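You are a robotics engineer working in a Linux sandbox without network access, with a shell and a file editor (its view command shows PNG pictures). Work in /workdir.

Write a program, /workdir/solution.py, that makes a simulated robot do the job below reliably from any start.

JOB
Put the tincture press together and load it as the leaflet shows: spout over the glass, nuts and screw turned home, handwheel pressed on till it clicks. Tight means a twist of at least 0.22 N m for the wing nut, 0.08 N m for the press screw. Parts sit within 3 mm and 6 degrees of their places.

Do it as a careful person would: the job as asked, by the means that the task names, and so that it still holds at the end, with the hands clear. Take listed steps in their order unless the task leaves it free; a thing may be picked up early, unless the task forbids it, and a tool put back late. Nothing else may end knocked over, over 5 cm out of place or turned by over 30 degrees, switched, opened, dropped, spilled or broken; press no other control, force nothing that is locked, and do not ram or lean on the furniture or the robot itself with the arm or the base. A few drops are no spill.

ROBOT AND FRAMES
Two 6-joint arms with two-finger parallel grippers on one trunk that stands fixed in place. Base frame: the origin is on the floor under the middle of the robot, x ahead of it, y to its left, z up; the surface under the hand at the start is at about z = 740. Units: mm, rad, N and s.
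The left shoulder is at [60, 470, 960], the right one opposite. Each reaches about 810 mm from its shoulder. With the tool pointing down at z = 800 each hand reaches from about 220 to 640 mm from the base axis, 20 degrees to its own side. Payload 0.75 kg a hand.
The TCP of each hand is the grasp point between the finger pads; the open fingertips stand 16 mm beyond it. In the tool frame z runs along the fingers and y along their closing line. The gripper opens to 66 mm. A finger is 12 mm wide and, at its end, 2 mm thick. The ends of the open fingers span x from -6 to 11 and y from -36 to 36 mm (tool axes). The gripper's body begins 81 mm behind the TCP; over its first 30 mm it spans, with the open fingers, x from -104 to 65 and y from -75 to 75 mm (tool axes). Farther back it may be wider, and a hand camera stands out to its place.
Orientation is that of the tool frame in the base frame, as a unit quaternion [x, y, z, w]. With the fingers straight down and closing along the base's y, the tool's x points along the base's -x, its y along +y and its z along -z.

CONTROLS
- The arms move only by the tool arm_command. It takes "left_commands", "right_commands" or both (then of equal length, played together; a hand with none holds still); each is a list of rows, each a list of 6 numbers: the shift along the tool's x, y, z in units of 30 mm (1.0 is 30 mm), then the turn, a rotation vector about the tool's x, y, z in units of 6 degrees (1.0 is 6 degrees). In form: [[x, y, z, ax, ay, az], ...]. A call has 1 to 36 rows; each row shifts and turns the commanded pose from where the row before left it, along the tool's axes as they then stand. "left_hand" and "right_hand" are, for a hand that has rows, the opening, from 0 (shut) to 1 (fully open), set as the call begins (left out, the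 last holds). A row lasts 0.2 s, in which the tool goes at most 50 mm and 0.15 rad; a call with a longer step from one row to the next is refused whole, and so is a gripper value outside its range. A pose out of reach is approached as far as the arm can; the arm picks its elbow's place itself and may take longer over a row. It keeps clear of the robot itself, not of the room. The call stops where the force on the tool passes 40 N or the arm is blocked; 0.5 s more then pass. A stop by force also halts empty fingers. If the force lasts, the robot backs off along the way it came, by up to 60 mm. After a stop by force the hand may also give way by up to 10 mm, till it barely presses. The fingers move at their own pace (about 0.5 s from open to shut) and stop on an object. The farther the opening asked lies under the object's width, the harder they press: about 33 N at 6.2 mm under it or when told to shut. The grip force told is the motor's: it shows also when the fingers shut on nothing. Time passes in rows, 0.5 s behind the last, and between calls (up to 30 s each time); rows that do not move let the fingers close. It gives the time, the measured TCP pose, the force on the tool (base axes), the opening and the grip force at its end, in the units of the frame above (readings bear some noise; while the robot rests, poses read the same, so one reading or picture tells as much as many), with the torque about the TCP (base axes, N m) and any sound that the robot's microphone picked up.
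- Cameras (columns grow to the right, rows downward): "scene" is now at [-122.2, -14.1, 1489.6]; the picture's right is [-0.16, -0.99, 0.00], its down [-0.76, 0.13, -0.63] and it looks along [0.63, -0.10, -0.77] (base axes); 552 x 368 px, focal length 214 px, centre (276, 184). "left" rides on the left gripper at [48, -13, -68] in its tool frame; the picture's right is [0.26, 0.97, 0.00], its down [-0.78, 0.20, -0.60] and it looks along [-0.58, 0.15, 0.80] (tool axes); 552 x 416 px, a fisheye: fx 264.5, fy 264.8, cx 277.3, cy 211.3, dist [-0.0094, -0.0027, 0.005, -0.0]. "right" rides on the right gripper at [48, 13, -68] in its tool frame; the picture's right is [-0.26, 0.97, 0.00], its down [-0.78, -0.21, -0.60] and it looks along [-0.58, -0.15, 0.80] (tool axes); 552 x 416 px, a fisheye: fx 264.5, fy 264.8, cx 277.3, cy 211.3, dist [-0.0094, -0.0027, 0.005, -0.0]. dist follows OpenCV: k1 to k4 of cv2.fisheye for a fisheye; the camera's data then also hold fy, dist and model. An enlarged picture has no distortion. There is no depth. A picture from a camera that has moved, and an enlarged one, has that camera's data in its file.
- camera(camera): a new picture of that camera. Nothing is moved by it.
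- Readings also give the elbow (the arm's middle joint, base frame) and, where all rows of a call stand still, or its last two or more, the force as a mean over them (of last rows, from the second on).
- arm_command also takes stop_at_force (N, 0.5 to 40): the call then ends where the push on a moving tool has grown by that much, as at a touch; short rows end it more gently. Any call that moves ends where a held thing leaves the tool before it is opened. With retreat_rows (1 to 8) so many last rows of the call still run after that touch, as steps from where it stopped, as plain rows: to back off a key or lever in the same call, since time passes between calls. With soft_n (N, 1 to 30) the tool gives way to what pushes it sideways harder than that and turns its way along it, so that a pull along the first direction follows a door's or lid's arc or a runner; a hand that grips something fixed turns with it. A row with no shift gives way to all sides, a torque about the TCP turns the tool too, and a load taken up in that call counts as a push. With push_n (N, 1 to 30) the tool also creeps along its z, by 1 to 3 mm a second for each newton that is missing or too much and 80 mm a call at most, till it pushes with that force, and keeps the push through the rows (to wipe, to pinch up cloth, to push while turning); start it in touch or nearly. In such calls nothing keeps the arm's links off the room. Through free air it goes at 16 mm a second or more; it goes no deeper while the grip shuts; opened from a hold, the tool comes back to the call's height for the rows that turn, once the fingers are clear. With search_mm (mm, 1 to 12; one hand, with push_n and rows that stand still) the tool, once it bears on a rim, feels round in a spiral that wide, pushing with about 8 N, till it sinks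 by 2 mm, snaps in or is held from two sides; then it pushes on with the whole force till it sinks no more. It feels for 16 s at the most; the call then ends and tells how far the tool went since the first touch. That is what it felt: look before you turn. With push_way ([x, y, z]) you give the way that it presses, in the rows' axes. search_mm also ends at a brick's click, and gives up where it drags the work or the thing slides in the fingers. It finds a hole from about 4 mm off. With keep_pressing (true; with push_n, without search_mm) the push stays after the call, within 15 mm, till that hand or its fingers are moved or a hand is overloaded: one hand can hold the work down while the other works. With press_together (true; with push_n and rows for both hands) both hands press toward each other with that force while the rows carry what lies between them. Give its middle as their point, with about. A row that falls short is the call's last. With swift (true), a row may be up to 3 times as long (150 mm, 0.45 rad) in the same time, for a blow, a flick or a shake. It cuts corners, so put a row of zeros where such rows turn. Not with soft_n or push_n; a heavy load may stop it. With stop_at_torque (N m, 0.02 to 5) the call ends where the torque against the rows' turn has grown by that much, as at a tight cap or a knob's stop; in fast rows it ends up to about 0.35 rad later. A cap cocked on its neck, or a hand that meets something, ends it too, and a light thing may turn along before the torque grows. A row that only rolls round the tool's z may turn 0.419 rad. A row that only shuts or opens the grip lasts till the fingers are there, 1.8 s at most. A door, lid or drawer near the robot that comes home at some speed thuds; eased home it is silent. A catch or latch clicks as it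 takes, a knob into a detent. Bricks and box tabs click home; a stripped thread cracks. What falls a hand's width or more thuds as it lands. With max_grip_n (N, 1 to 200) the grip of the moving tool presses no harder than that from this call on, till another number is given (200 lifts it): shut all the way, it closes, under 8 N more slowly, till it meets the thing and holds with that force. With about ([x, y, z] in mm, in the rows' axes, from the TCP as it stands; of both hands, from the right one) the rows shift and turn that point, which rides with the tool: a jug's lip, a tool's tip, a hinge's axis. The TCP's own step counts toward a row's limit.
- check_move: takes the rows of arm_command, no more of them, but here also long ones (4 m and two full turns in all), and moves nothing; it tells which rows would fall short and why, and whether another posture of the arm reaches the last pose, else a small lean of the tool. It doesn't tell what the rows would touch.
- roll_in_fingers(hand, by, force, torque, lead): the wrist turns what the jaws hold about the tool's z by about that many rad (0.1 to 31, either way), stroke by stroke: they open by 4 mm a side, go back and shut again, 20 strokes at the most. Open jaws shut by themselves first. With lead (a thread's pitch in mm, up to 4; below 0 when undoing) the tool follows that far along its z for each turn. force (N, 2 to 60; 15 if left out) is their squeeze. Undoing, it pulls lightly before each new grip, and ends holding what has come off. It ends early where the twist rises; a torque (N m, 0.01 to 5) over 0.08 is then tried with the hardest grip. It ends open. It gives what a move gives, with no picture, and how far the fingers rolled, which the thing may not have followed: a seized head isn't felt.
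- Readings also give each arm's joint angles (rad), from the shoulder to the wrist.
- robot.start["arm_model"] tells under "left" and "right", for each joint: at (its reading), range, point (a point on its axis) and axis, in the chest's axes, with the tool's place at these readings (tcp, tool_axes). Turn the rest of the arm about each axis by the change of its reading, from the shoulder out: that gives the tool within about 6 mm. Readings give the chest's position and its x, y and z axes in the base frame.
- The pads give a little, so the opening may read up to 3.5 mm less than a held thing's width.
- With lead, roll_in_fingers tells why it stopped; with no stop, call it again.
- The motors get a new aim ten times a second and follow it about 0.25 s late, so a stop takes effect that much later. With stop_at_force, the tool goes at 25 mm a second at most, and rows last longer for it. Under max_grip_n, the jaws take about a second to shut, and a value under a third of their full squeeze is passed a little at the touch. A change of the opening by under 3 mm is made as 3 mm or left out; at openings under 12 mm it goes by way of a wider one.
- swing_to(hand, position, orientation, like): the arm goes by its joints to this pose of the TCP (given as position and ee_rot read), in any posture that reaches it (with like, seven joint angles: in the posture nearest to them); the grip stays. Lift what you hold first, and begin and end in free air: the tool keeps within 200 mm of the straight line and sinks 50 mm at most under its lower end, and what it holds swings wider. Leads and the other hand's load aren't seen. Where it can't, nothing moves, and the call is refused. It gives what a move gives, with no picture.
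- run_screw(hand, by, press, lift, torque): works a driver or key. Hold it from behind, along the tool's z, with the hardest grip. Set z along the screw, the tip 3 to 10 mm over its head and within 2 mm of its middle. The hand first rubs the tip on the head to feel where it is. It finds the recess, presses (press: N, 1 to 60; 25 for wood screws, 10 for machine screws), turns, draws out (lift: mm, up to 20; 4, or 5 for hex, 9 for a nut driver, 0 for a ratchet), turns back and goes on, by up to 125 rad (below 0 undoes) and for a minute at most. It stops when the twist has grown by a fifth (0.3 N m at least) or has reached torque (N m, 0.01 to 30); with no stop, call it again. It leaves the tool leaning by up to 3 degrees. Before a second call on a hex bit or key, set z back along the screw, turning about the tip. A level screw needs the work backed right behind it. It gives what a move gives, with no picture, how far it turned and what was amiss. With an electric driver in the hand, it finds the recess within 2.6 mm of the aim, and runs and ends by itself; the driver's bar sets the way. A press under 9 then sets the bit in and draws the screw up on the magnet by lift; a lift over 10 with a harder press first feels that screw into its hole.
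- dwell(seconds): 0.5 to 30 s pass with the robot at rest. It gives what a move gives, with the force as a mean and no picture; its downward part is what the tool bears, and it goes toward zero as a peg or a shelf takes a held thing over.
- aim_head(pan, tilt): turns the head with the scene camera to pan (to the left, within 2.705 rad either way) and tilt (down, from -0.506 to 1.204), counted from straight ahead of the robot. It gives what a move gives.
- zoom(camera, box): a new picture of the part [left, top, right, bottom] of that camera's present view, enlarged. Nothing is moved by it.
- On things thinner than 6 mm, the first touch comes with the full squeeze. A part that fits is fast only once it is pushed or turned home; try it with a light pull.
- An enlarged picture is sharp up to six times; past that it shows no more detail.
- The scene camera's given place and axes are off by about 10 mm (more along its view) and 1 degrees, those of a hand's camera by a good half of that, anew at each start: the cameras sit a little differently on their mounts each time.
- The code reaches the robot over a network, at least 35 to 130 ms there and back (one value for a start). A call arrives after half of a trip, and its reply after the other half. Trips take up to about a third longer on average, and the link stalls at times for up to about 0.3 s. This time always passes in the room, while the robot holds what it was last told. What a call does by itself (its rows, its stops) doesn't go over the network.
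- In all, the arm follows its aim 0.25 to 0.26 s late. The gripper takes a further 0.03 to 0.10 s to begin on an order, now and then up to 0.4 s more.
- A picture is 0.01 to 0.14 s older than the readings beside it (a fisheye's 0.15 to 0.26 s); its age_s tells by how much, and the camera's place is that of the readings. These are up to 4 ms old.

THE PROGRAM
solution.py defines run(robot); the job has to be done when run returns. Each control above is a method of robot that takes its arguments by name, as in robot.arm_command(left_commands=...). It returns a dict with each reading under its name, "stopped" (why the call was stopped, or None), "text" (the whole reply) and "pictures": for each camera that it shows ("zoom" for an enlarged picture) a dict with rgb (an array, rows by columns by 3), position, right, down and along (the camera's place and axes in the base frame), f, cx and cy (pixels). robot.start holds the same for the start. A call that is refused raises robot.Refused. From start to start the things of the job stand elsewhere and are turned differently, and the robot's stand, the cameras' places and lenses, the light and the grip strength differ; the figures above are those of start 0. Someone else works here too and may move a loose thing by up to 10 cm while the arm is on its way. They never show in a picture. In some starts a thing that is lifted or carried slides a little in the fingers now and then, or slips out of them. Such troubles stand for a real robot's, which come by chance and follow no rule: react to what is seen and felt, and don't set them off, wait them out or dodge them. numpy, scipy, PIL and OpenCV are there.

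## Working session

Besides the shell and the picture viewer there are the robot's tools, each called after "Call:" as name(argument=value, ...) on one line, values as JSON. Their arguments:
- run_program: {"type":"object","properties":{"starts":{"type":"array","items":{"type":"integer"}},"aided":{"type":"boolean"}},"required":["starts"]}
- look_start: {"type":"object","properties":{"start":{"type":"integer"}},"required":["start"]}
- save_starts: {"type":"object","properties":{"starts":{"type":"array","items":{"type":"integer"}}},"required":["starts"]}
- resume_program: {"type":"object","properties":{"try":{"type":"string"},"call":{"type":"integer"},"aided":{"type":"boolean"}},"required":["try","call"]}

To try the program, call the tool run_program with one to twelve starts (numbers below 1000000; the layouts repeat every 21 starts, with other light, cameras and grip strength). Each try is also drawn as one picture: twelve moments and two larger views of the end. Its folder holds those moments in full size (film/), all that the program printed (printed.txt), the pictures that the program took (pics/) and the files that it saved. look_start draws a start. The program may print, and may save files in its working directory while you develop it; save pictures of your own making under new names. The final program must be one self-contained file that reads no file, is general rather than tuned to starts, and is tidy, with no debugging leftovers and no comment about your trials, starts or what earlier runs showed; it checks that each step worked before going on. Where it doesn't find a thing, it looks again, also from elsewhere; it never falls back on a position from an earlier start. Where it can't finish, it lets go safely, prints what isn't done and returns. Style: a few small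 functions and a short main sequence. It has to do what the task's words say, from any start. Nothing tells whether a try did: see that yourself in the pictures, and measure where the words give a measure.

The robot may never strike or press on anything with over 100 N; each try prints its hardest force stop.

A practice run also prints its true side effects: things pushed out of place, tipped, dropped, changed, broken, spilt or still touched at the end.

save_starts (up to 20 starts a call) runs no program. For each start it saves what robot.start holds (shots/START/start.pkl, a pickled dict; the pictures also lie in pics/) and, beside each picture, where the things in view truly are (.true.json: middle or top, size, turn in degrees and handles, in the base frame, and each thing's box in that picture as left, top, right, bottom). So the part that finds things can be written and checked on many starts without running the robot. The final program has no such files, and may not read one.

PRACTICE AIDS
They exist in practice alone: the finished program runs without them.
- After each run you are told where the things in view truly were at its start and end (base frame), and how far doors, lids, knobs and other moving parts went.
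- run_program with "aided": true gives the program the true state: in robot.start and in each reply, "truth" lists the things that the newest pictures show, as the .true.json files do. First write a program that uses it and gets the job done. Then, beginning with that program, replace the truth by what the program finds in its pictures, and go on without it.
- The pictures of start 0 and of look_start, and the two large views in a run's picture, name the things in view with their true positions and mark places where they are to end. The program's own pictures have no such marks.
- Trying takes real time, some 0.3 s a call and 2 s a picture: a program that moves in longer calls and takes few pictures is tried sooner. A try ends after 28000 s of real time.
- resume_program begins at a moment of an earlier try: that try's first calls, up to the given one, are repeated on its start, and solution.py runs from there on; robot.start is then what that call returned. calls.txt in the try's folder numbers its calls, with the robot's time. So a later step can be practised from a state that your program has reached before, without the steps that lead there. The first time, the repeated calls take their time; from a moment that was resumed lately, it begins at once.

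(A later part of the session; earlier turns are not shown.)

View /workdir/pics/a.png

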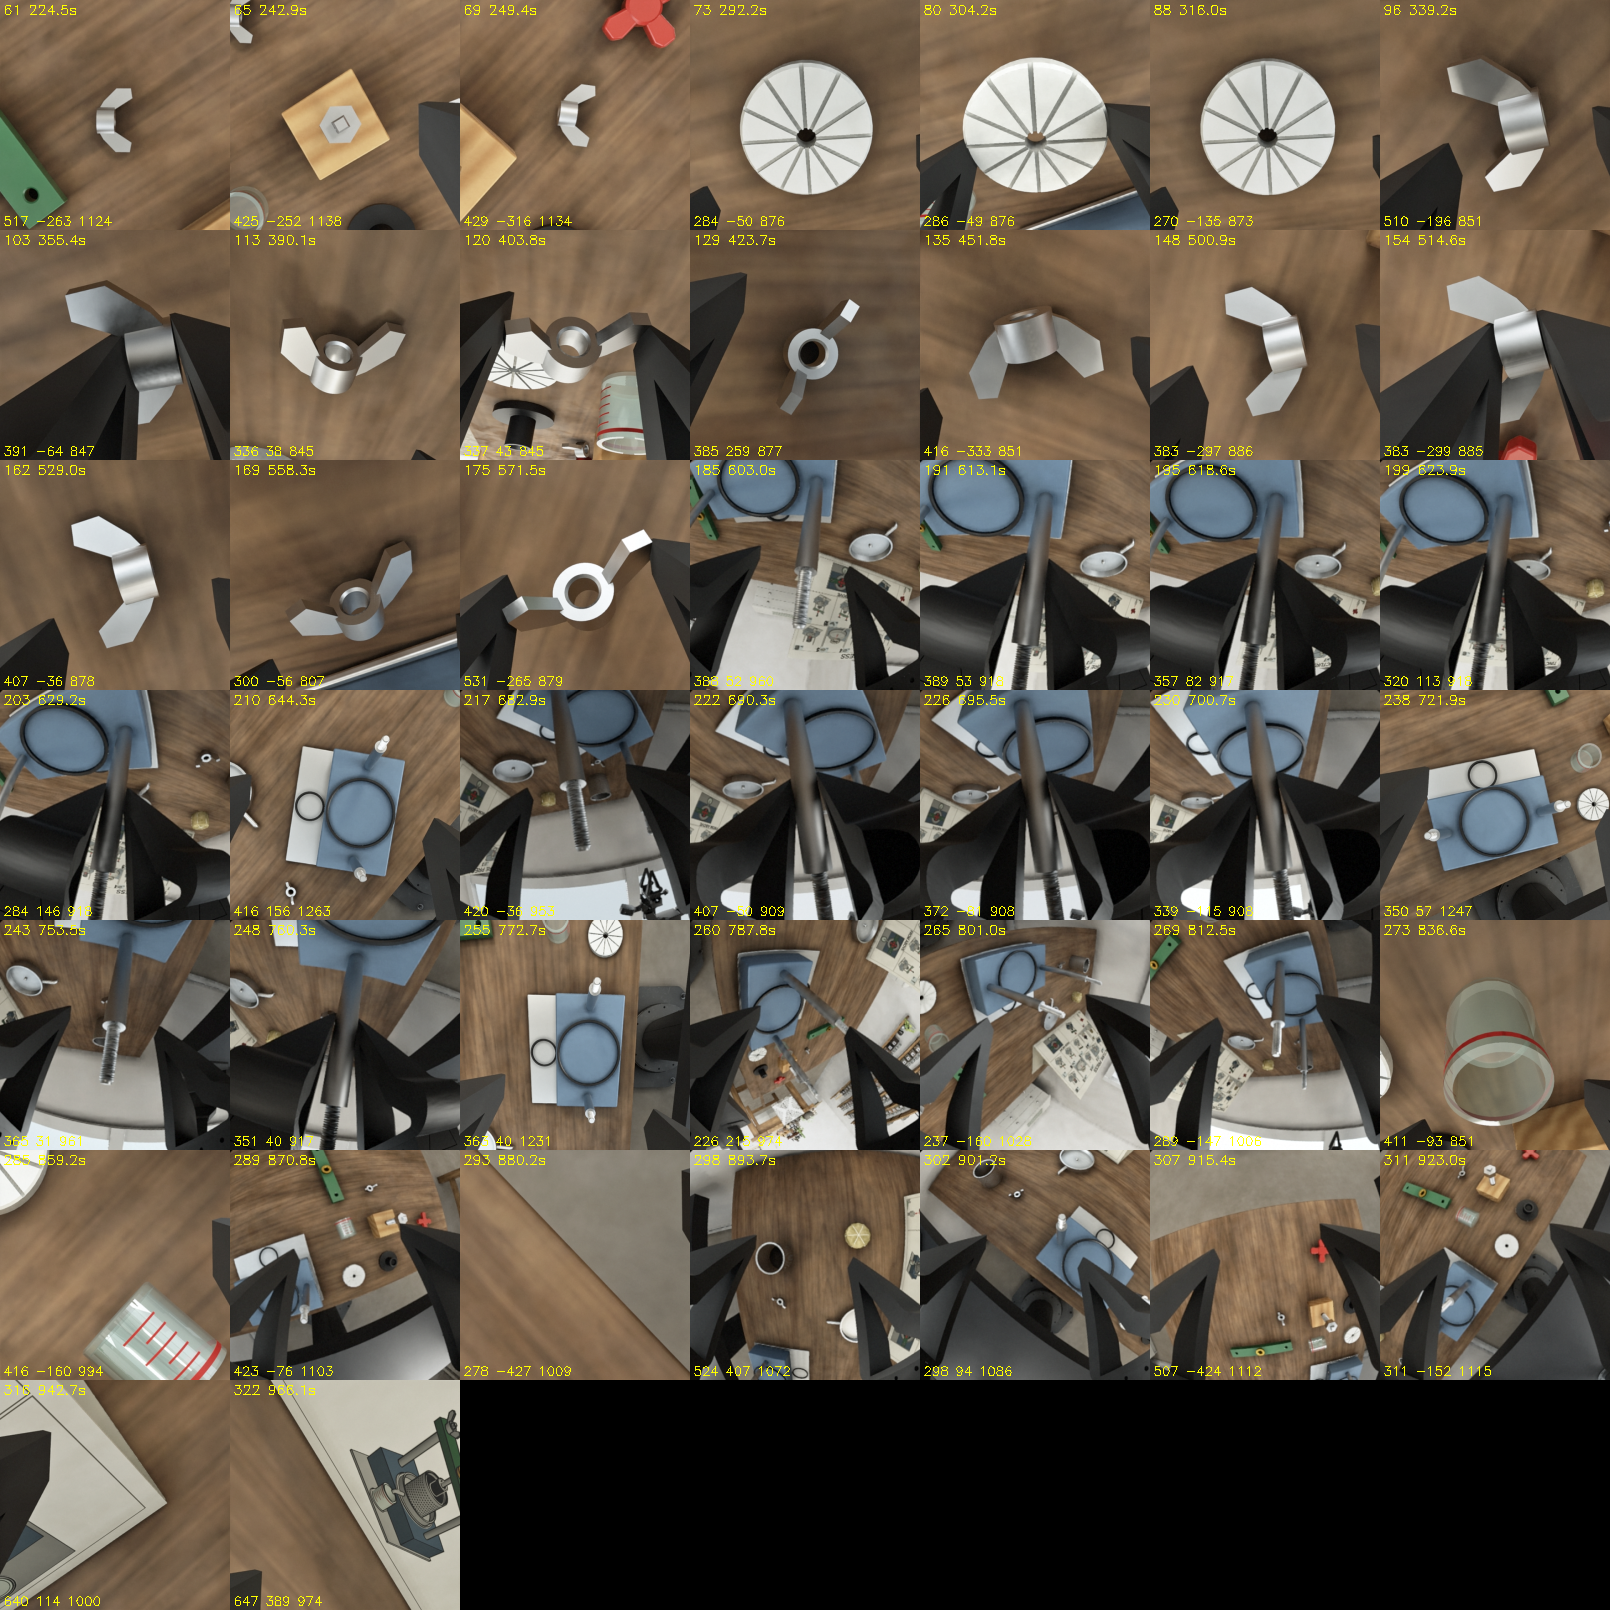

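View /workdir/pics/b.png

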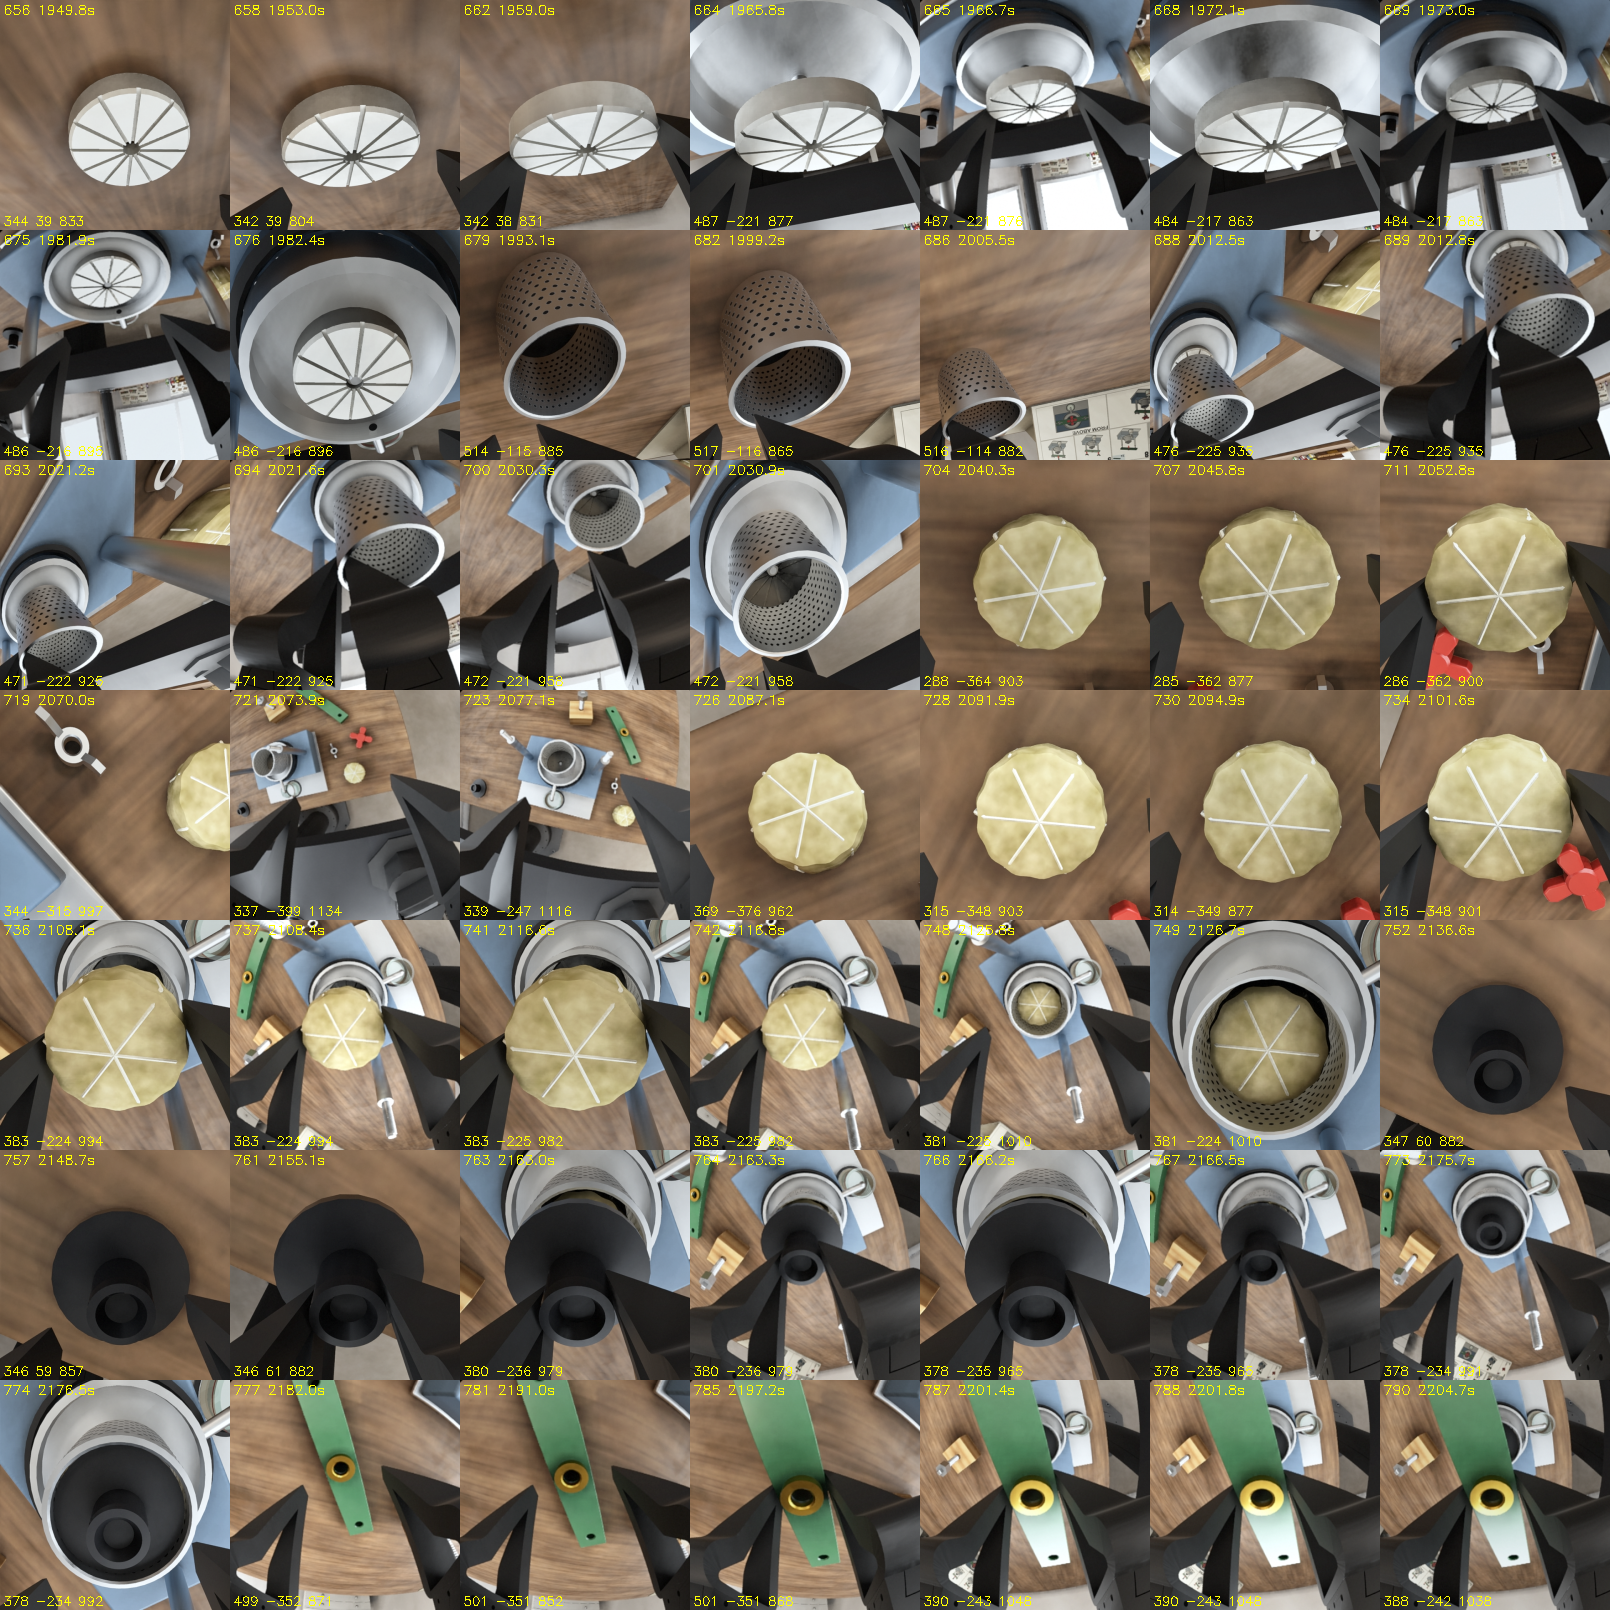

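```bash
cd /workdir; cat src/7_finding.py; cat src/8_bench.py
```

```text
# ---------------------------------------------------------------- finding things by their colour

# Logarithms of redness, yellowness and brightness against the table's wood, and the spread of the last.
COLOURS = {"wood": (0, 0, 0, 0.5), "bright": (-0.24, -0.25, 0.85, 0.45), "clear": (-0.2, -0.18, 0.55, 0.7),
           "dark": (-0.21, -0.25, -0.95, 0.45), "herb": (-0.17, 0.02, 0.85, 0.4), "pine": (-0.06, 0.1, 0.6, 0.35),
           "blue": (-0.45, -0.45, 0.5, 0.5), "green": (-0.62, 0.03, 0.45, 0.5), "red": (0.72, -0.13, -0.25, 0.5)}
WORKTOP = (MAP_X > 170) & (MAP_X < 720) & (abs(MAP_Y) < 780)


def likeness(view, colours):
    """For each of the colours, how much each pixel looks like it."""
    tones = np.log(cv2.GaussianBlur(view.rgb, (0, 0), 0.7) + 0.03) @ np.float32([[1, 0, 0], [-1, 1, 1], [0, -1, 0]])
    tones -= np.percentile(tones[::4, ::4], 88, (0, 1))
    for _ in range(3):
        wood = np.exp(-100 * (tones[..., 0] ** 2 + tones[..., 1] ** 2))
        tones -= np.tensordot(wood, tones) / wood.sum()
    tones[..., 2] -= cv2.blur(wood * tones[..., 2], (101, 101)) / (cv2.blur(wood, (101, 101)) + 0.01)
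    for *middle, spread in map(COLOURS.get, colours):
        yield np.exp(-0.5 * (tones - middle) ** 2 @ np.array([0.07 + 0.2 * norm(middle[:2])] * 2 + [spread]) ** -2)


def unhidden(view, things):
    """The pixels that neither the fingers nor the known things cover."""
    mask = cv2.circle(np.zeros(view.size[::-1], np.float32), view.centre.astype(int).tolist(), 258, 1, -1)
    bodies = [place(view.tool @ pose(y=side * view.gap / 2), finger.corners) for side, finger in zip((-1, 1), FINGERS)]
    bodies = [(body[:, None] + body).reshape(-1, 3) / 2 for body in bodies]
    for body in bodies + [place(T, solid.corners) for shape, T in things for solid in shape.solids]:
        cv2.fillConvexPoly(mask, cv2.convexHull(view.project(place(inv(view.pose), body)).astype(np.int32)), 0)
    return cv2.erode(mask, np.ones((5, 5)))


def from_above(views, colour, height, things=()):
    """Maps, at a height over the table, of where the views show a colour and where they show wood."""
    total = np.zeros((*MAP_SIZE, 3), np.float32) + [0, 0.005, 0.05]
    for view in views:
        X = place(inv(view.pose), np.dstack([MAP_X, MAP_Y, np.full(MAP_SIZE, TABLE + height)]))
        mask, pixels = unhidden(view, things), view.project(X)
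        layers = np.dstack([*likeness(view, (colour, "wood")), mask]) * mask[..., None]
        total += sample(layers, pixels) * (view.shows(pixels) * (400 / norm(X, axis=2)) ** 4)[..., None]
    for known, T in things:
        total[widen(np.uint8(footprint(place(T, known.corners))), 5) > 0] = 0, 0.8, 1
    return np.float32(total[..., 0] / total[..., 2]), np.float32(total[..., 1] / total[..., 2])


def table_top(views, corners):
    """A map of the distance inside the edge of the table that the corners lie on."""
    wood = cv2.morphologyEx(np.uint8(from_above(views, "wood", 0)[1] > 0.5), cv2.MORPH_OPEN, np.ones((9, 9)))
    patches = cv2.connectedComponents(wood)[1]
    table = np.isin(patches, patches[footprint(corners)]) & (wood > 0)
    top = footprint(np.c_[MAP_X[table], MAP_Y[table]])
    return depth_inside(top) - depth_inside(~top)


def herb_share(view, T):
    """How much of the bundle's top at T shows the colour of herbs."""
    points = np.vstack([circle(r, BUNDLE.height, n=r) for r in (8, 14, 19)])
    X = place(inv(view.pose) @ T, points)
    greenness = np.log(view.smooth(2)) @ np.float32([-2, 4, -2])
    herb = sample(greenness, view.project(X)[None])[0] > np.percentile(greenness, 30) + 0.14
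    seen = view.arm.clear(view, X, view.gap)
    return np.sum(seen & herb) / max(seen.sum(), 10)


def bare_on_top(view, T):
    """Whether the crossbar at T shows green all along its top, so neither its brass bushing nor the table."""
    body = place(T, BAR.solids[0].corners)
    top = pose(*body[:, :2].mean(0), body[:, 2].max(), heading(T))
    points = np.transpose(mesh(np.outer((-1, 1), (9, 10.5, 20, 30, 40, 50, 60, 85)), (-4, 0, 4), [0]))
    X = place(inv(view.pose) @ top, points)
    red, green, _ = sample(view.rgb, view.project(X)[None])[0].T
    return np.sum(view.arm.clear(view, X, view.gap) & (green < 1.1 * red)) < 5


def stencils(shape, T):
    """Filters for the shape's face less its border, and for the table round it."""
    def joined(masks):
        return np.float32(np.any(masks, 0)[100 - reach:101 + reach, 100 - reach:101 + reach])

    T, reach = pose(*MAP_CORNER + 200) @ T, int((shape.radius + 28) / CELL)
    tall = [solid for solid in shape.solids if place(T, solid.corners)[:, 2].max() > shape.face - 12]
    face = joined([covered(solid, T) for solid in tall])
    whole = joined([footprint(place(T, solid.corners)) for solid in shape.solids])
    border, ring = widen(face, 10) - widen(face, 2), widen(whole, 26) - widen(whole, 8)
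    face *= 1 + 3 * widen(1 - face, 8)
    return face / face.sum() - border / border.sum(), ring / ring.sum()


def guesses(views, shape, things, odds=WORKTOP, count=1):
    """The likeliest poses of a shape on the table. A search for several also heeds whatever is not wood."""
    colour, wood = from_above(views, shape.colour, shape.face, things)
    colour += 0.2 * (count > 1) * (1 - wood)
    yaws = around(max(int(shape.radius / 1.6), 16))
    turned = np.concatenate([pose(yaw=yaws if lean(rest) else shape.yaws(10 / shape.radius)) @ rest
                             for rest in shape.rests])
    merits, which = np.zeros(MAP_SIZE), np.zeros(MAP_SIZE, int)
    for k, (face, ring) in enumerate(stencils(shape, T) for T in turned):
        merit = cv2.filter2D(colour, -1, face) * cv2.filter2D(wood, -1, ring) * odds
        merits, which = np.maximum(merits, merit), np.where(merit > merits, k, which)
    for _ in range(count):
        best = np.unravel_index(merits.argmax(), MAP_SIZE)
        if merits[best] > 0.03:
            yield pose(MAP_X[best], MAP_Y[best], TABLE) @ turned[which[best]]
        merits *= np.hypot(MAP_X - MAP_X[best], MAP_Y - MAP_Y[best]) > shape.radius + 10


def rivals(shape, T):
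    """The poses that a rough look cannot tell from T."""
    middle, low = shape.middle(T), place(T, shape.corners)[:, 2].max() < TABLE + 45
    if shape is NUT and low:
        return np.concatenate([pose(*middle[:2, 3], TABLE, around(12)) @ rest for rest in NUT.rests])
    if shape in (BAR, BAR.fallen) and low:
        return pose(*middle[:2, 3], TABLE, heading(T)) @ [np.eye(4), ON_BACK, ON_SIDE, pose(yaw=PI) @ ON_SIDE]
    if shape is SCREW.fallen:
        return np.concatenate([middle @ pose(yaw=yaw) @ inv(middle) @ T @ pose(yaw=around(6)[:3]) for yaw in (0, PI)])
    return T @ pose(yaw=shape.yaws(PI / 8)) if shape in (NUT, SCREW) else [T]


# ---------------------------------------------------------------- the bench

@dataclass(eq=False)
class Part:
    kind: Shape
    seat: np.ndarray = None     # its place in the base's frame
    entry: float = 0            # how far above the seat it first meets what takes it
    drop: float = 0             # how far above the seat the fingers must let it go
    pitch: float = 0            # of its thread
    twist: float = 0            # at which it is tight, in N m
    pose: np.ndarray = None     # where in the room it was last
    lost: bool = True           # not known to lie there any more
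    mounted: bool = False
    not_at: list = field(default_factory=list)      # where it has been looked for in vain

    @property
    def shape(self):
        toppled = self.kind.fallen and self.pose is not None and lean(self.pose) > 0.5
        return self.kind.fallen if toppled else self.kind

    @property
    def corners(self):
        return place(self.pose, self.shape.corners)

    @property
    def seats(self):
        """The seat, turned in each of the ways that the part may go onto it."""
        return self.seat @ pose(yaw=around(24 if self.pitch else self.shape.turns or 24))


class Bench:
    """The arms and all that is known about the table."""

    def __init__(self, robot):
        self.arms = [Arm(robot, name) for name in ("left", "right")]
        self.base, self.holder = Part(BASE), Part(HOLDER)
        self.parts = [Part(GLASS, pose(0, GLASS_Y, 8), 3), Part(PAN, pose(0, AXIS_Y, 56), 4),
                      Part(DISC, pose(0, AXIS_Y, 60), 10), Part(SLEEVE, pose(0, AXIS_Y, 60), 10),
                      Part(BUNDLE, pose(0, AXIS_Y, 70), 55, 42), Part(PLATE, pose(0, AXIS_Y, 110), 15),
                      Part(BAR, pose(0, AXIS_Y, 175), 34),
                      *(Part(NUT, pose(x, AXIS_Y, 191), 18, 8, 1.25, 0.22) for x in POSTS),
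                      Part(SCREW, pose(0, AXIS_Y, 138), 59, 15, 3, 0.08), Part(WHEEL, pose(0, AXIS_Y, 240), 8, 3)]
        self.bar, self.screw, self.wheel = self.parts[6], self.parts[9], self.parts[10]
        self.everything = [self.base, self.holder] + self.parts
        self.beyond = np.full(MAP_SIZE, np.inf)     # the distance from the stretch of table that the parts lie on
        self.inside = np.zeros(MAP_SIZE)            # the distance inside the table's edge
        self.sightings, self.bases, self.hold = [], [], None
        self.holder_shift = np.zeros(2)

    @property
    def corners(self):
        return np.vstack([part.corners for part in self.everything if not part.lost])

    def things(self, *without):
        return [(part.shape, part.pose) for part in self.everything if not part.lost and part not in without]

    def put(self, part, T):
        """Note where a part is; what is mounted on the base goes with the base."""
        for other in self.parts:
            if other.mounted and part is self.base:
                other.pose = T @ inv(part.pose) @ other.pose
        part.pose, part.lost = T, False

    def terrain(self, *without):
        """A lost part is still steered clear of where it last was."""
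        without += (self.hold.part,) if self.hold else ()
        return Terrain([(part.shape, part.pose) for part in self.everything
                        if part.pose is not None and part not in without], self.beyond)

    def mark_out(self):
        """Note the stretch of table that the things lie on, short of the leaflet behind."""
        low, high = self.corners.min(0), self.corners.max(0)
        stretch = footprint(np.vstack([self.corners, rectangle(0, min(high[0], 520), low[1], high[1], 0)]))
        self.beyond = depth_inside(~stretch | (self.inside < 25))

    def shun(self):
        """Remember that something went wrong in the arms' present postures."""
        for arm in self.arms:
            arm.misses.append(arm.planned)

    def from_shoulders(self, points):
        return norm(points[..., None, :2] - [arm.shoulder[:2] for arm in self.arms], axis=-1)

    def travel(self, arm, goal):
        """Take the tool to a pose in free air; the other arm makes way first."""
        for other in self.arms:
            if other is not arm:
                self.park(other)
        self.swing(arm, goal)

    def swing(self, arm, goal):
        load = self.hold.load if self.hold and self.hold.arm is arm else np.zeros((0, 3))
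        arm.fly(arm.rows(self.terrain().route(arm, goal, load), 40))
        arm.learn(0.6)

    def park(self, arm):
        home = pose(285, -470 * arm.side, 1080, 0, PI)
        if norm(arm.tool[:3, 3] - home[:3, 3]) > 30:
            self.swing(arm, home)

    def vantages(self, arm, point, far, steep, count=3000):
        """Joint angles, with their costs, from which the camera sees a point from the given range of distances."""
        def draw(low, high):
            return RANDOM.uniform(low, high, count)

        cameras = (pose(*point, draw(-PI, PI), PI - steep * np.sqrt(draw(0, 1)))
                   @ pose(z=-draw(*far), yaw=draw(-PI, PI)) @ pose(pitch=draw(-0.2, 0.2), roll=draw(-0.45, -0.05)))
        q = arm.inverse(cameras @ inv(arm.camera))
        q = q[arm.allows(q, 0.05)][:600]
        tools = arm.forward(q) if len(q) else np.zeros((0, 4, 4))
        return q, (self.terrain().crowding(arm, q, WIDEST, drop=15) + 20 * np.maximum(PI - lean(tools) - 0.9, 0)
                   + arm.misgivings(tools))

    def go_over(self, point, far, steep, arms):
        """Bring one of the cameras to where it looks down on a point; gives its arm."""
        options = []
        for arm in arms:
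            q, costs = self.vantages(arm, point, far, steep)
            if len(q):
                cameras = arm.forward(q) @ arm.camera
                costs += (norm(cameras[:, :3, 3] - point, axis=1) / 2 + norm(cameras[:, :2, 3] - point[:2], axis=1)
                          + 20 * abs(q - arm.joints).max(1) + 400 * cameras[:, 2, 2]) / 20
                options.append((costs.min(), arm, q[costs.argmin()]))
        cost, arm, q = min(options, key=lambda option: option[0], default=(np.inf, None, None))
        if not np.isfinite(cost):
            raise Setback("no camera can get a view there")
        self.travel(arm, arm.forward(q))
        return arm

    def survey_views(self):
        return [self.go_over(np.array([x, -arm.side * y, TABLE]), (340, 460), 0.6, [arm]).look()
                for arm in self.arms for x, y in ((300, 480), (520, 420), (560, 120), (300, 130))]

    def views_round(self, T):
        """Two wide views, from different sides, of the table under a pose."""
        middle = np.r_[np.clip(T[:2, 3], (260, -600), (560, 600)), TABLE]
        return [self.go_over(middle + [0, y, 0], (320, 460), 0.7, self.arms).look() for y in (-70, 70)]

    def find_fingers(self, views):
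        """Fix each camera's place on its hand by where it sees the open fingers."""
        for arm in self.arms:
            seen = [inv(view.pose) @ fit(view, OPEN_FINGERS, view.tool, [6, 4, 7, 0, 0, 0], axes=view.tool)[0]
                    for view in views if view.arm is arm]
            arm.fingers_seen = np.median(seen, 0)
            arm.mount_error[:3] = -(arm.mount @ arm.fingers_seen)[:3, 3]

    def sight_base(self, count):
        """Look at the base from postures that differ widely, and calibrate the arms on it."""
        def fit_all(T, doubt):
            return [fit(view, BASE, T, doubt * np.array([18, 18, 12, 0.035, 0.035, 0.05]), self.things(self.base),
                        windows=(3, 3, 2, 1.5, 1, 1, 1)) for view in views]

        views, bases = [], self.bases + [self.base.pose]
        for arm in self.arms:
            used = [view.read for view, _, _ in self.sightings if view.arm is arm] + [arm.read]
            q, costs = self.vantages(arm, self.base.pose[:3, 3] + [0, 0, 80], (260, 480), 1.0, 6000)
            far = norm(arm.forward(q)[:, :3, 3] - self.base.pose[:3, 3], axis=1)
            for _ in range(count):
                novelty = norm((q[:, None] - used) * [1, 1, 1, 1.5, 1.5, 0.5], axis=2).min(1)
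                used.append(q[np.argmax(novelty - far / 300 - costs / 5)])
                self.travel(arm, arm.forward(used[-1]))
                views.append(arm.look(BASE, self.base.pose))
        if not self.bases:
            both_ways = bases[-1], bases[-1] @ ABOUT_FACE
            bases[-1] = max(both_ways, key=lambda T: sum(support for _, support in fit_all(T, 1.4)))
        for doubt in (0.3,) if self.bases else (1.4, 1, 0.4):
            fits = fit_all(bases[-1], doubt)
            found = [(view, inv(view.pose) @ T, len(self.bases))
                     for view, (T, support) in zip(views, fits) if support > 0.65]
            note("sight", np.array([support for _, support in fits]) * 100)
            if len(found) < count:
                raise Setback("the base could not be measured")
            calibrate(self.arms, self.sightings + found, bases)
        self.sightings, self.bases = self.sightings + found, bases
        self.put(self.base, bases[-1])


def measure(bench, view, part, starts, doubt):
    """Fit a part to a view from each of the starting poses and note the best; gives how far the part has moved."""
    def plausible(T):
        if part is bench.bar and len(starts) > 1:
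            return lean(T) < 0.5 or bare_on_top(view, T)
        return all(norm((T - at)[:3, 3]) > 18 for other, at in others if other is shape)

    shape, whole, windows = part.shape, [part], (2, 1.5, 1, 0.6, 0.6)
    if part is bench.base:
        shape, whole = (FRAME, [part, bench.bar]) if bench.bar.mounted else (BASE, whole)
        windows = (3, 2, 1.5, 1, 1)
    others = bench.things(*whole) + ([(bench.hold.shape, bench.hold.pose)] if bench.hold else [])
    fits = [fit(view, shape, T, [*doubt[:5], max(doubt[5], 0.2 * (lean(T) > 0.5))], others, windows=windows)
            for T in starts]
    T, support = max(((T, support * plausible(T)) for T, support in fits), key=lambda found: found[1])
    if shape is BUNDLE:
        T = part.pose if part.mounted else T    # the sleeve hides its outline, and leaves it no other place
        support = herb_share(view, T)
    note("measure", part.shape.name, view.arm.name, "%.2f" % support, untwist(inv(part.pose) @ T) * DEG, np.sort([f[1] * 100 for f in fits])[::-1][1:6] if len(fits) > 1 else "")
    if shape is NUT and abs(lean(T) - PI / 2) < 0.27:
        T = min(NUT.middle(T) @ pose(z=-8.5) @ ROLLED, key=lambda rest: apart(rest, T))
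    shift = apart(T, part.pose)
    needed = shape.support
    if shift < 4 and len(starts) == 1:
        needed -= 0.1
    elif shape is NUT:      # so small that it finds some edges anywhere
        needed = 0.62 if lean(T) > 0.5 else 0.55 if len(starts) > 1 else needed
    if support < needed:
        part.lost = True
        raise Setback(f"the {part.shape.name} is not where it was")
    bench.put(part, T)
    return shift


def locate(bench, arm, part, turned=False):
    """Measure a part's pose from where the hand is, also if it may have turned or tipped."""
    doubt = [4, 4, 3, 0.008, 0.008, 0.02] if part is bench.base else [6, 6, 4, 0.015, 0.015, 0]
    starts = rivals(part.shape, part.pose) if turned else [part.pose]
    return measure(bench, arm.look(part.shape, part.pose), part, starts, doubt)


def inspect(bench, part, guess):
    """Go and see whether a part lies at about the guessed pose."""
    bench.put(part, guess)
    try:
        arm = bench.go_over(part.shape.middle(guess)[:3, 3], (170 + part.shape.height, 450), 0.8, bench.arms)
        if part.mounted:
            locate(bench, arm, bench.base)
        view = arm.look(part.shape, part.pose)
        doubt = [7, 7, 3, 0.008, 0.008, 0.06 * (part.shape.turns > 0)]
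        measure(bench, view, part, rivals(part.shape, part.pose), doubt)
        measure(bench, view, part, [part.pose], [2, 2, 2, 0.01, 0.01, 0])
    except Setback:
        part.lost = True
        bench.shun()
    return not part.lost


def odds_for(bench, part):
    """A map of how likely a lost part is to lie at each place."""
    odds = WORKTOP * np.where((bench.beyond < 120) & (bench.inside > 12), 1, 0.25)
    for T in part.not_at:
        odds[np.hypot(MAP_X - T[0, 3], MAP_Y - T[1, 3]) < 25] *= 0.7
    return odds


def places_to_look(bench, part):
    """Where a lost part may be: at its last place, on a seat that it fell onto, near by, or anywhere on the table."""
    last = part.pose
    yield from [last] * (3 if part.mounted else 1)
    if part in bench.parts and not part.mounted and norm((bench.base.pose @ part.seat - last)[:2, 3]) < 15:
        part.mounted = True
        yield bench.base.pose @ pose(z=part.drop * (part.shape is not BUNDLE)) @ part.seat
    part.mounted, shape = False, part.kind
    if part is bench.screw:
        find(bench, bench.holder)
        yield bench.holder.pose @ pose(z=8)
        shape = SCREW.fallen
    yield from guesses(bench.views_round(last), shape, bench.things(part), odds_for(bench, part), 2)
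    yield from guesses(bench.survey_views(), shape, bench.things(part), odds_for(bench, part), 4)


def find(bench, part):
    last = part.pose
    for guess in places_to_look(bench, part):
        if part is bench.base and np.cos(heading(inv(last) @ guess)) < 0:
            guess = guess @ ABOUT_FACE
        if inspect(bench, part, guess):
            return part.not_at.clear()
        part.not_at.append(guess)
    part.pose = last
    raise Setback(f"the {part.shape.name} cannot be found")


def find_lost(bench):
    for part in bench.everything:
        if part.lost:
            find(bench, part)


def survey(bench):
    """Look the table over, calibrate the arms on the base and find every part."""
    views = bench.survey_views()
    bench.find_fingers(views)
    clearest_first = [BASE, BAR, WHEEL, HOLDER, SCREW, PAN, SLEEVE, DISC, BUNDLE, PLATE, NUT, GLASS]
    for part in sorted(bench.everything, key=lambda part: clearest_first.index(part.shape)):
        if part is bench.screw:
            bench.put(part, bench.holder.pose @ pose(z=8))
            continue
        guess = next(guesses(views, part.shape, bench.things(part)), None)
        if guess is None:
            raise Setback(f"the {part.shape.name} is not in view")
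        bench.put(part, guess)
        if part is bench.base:
            bench.sight_base(5)
    for part in sorted(bench.everything[1:], key=lambda part: -part.pose[1, 3]):
        inspect(bench, part, part.pose)
    bench.inside = table_top(views, bench.corners)
    bench.mark_out()
    with suppress(Setback):
        find_lost(bench)
        bench.mark_out()
```

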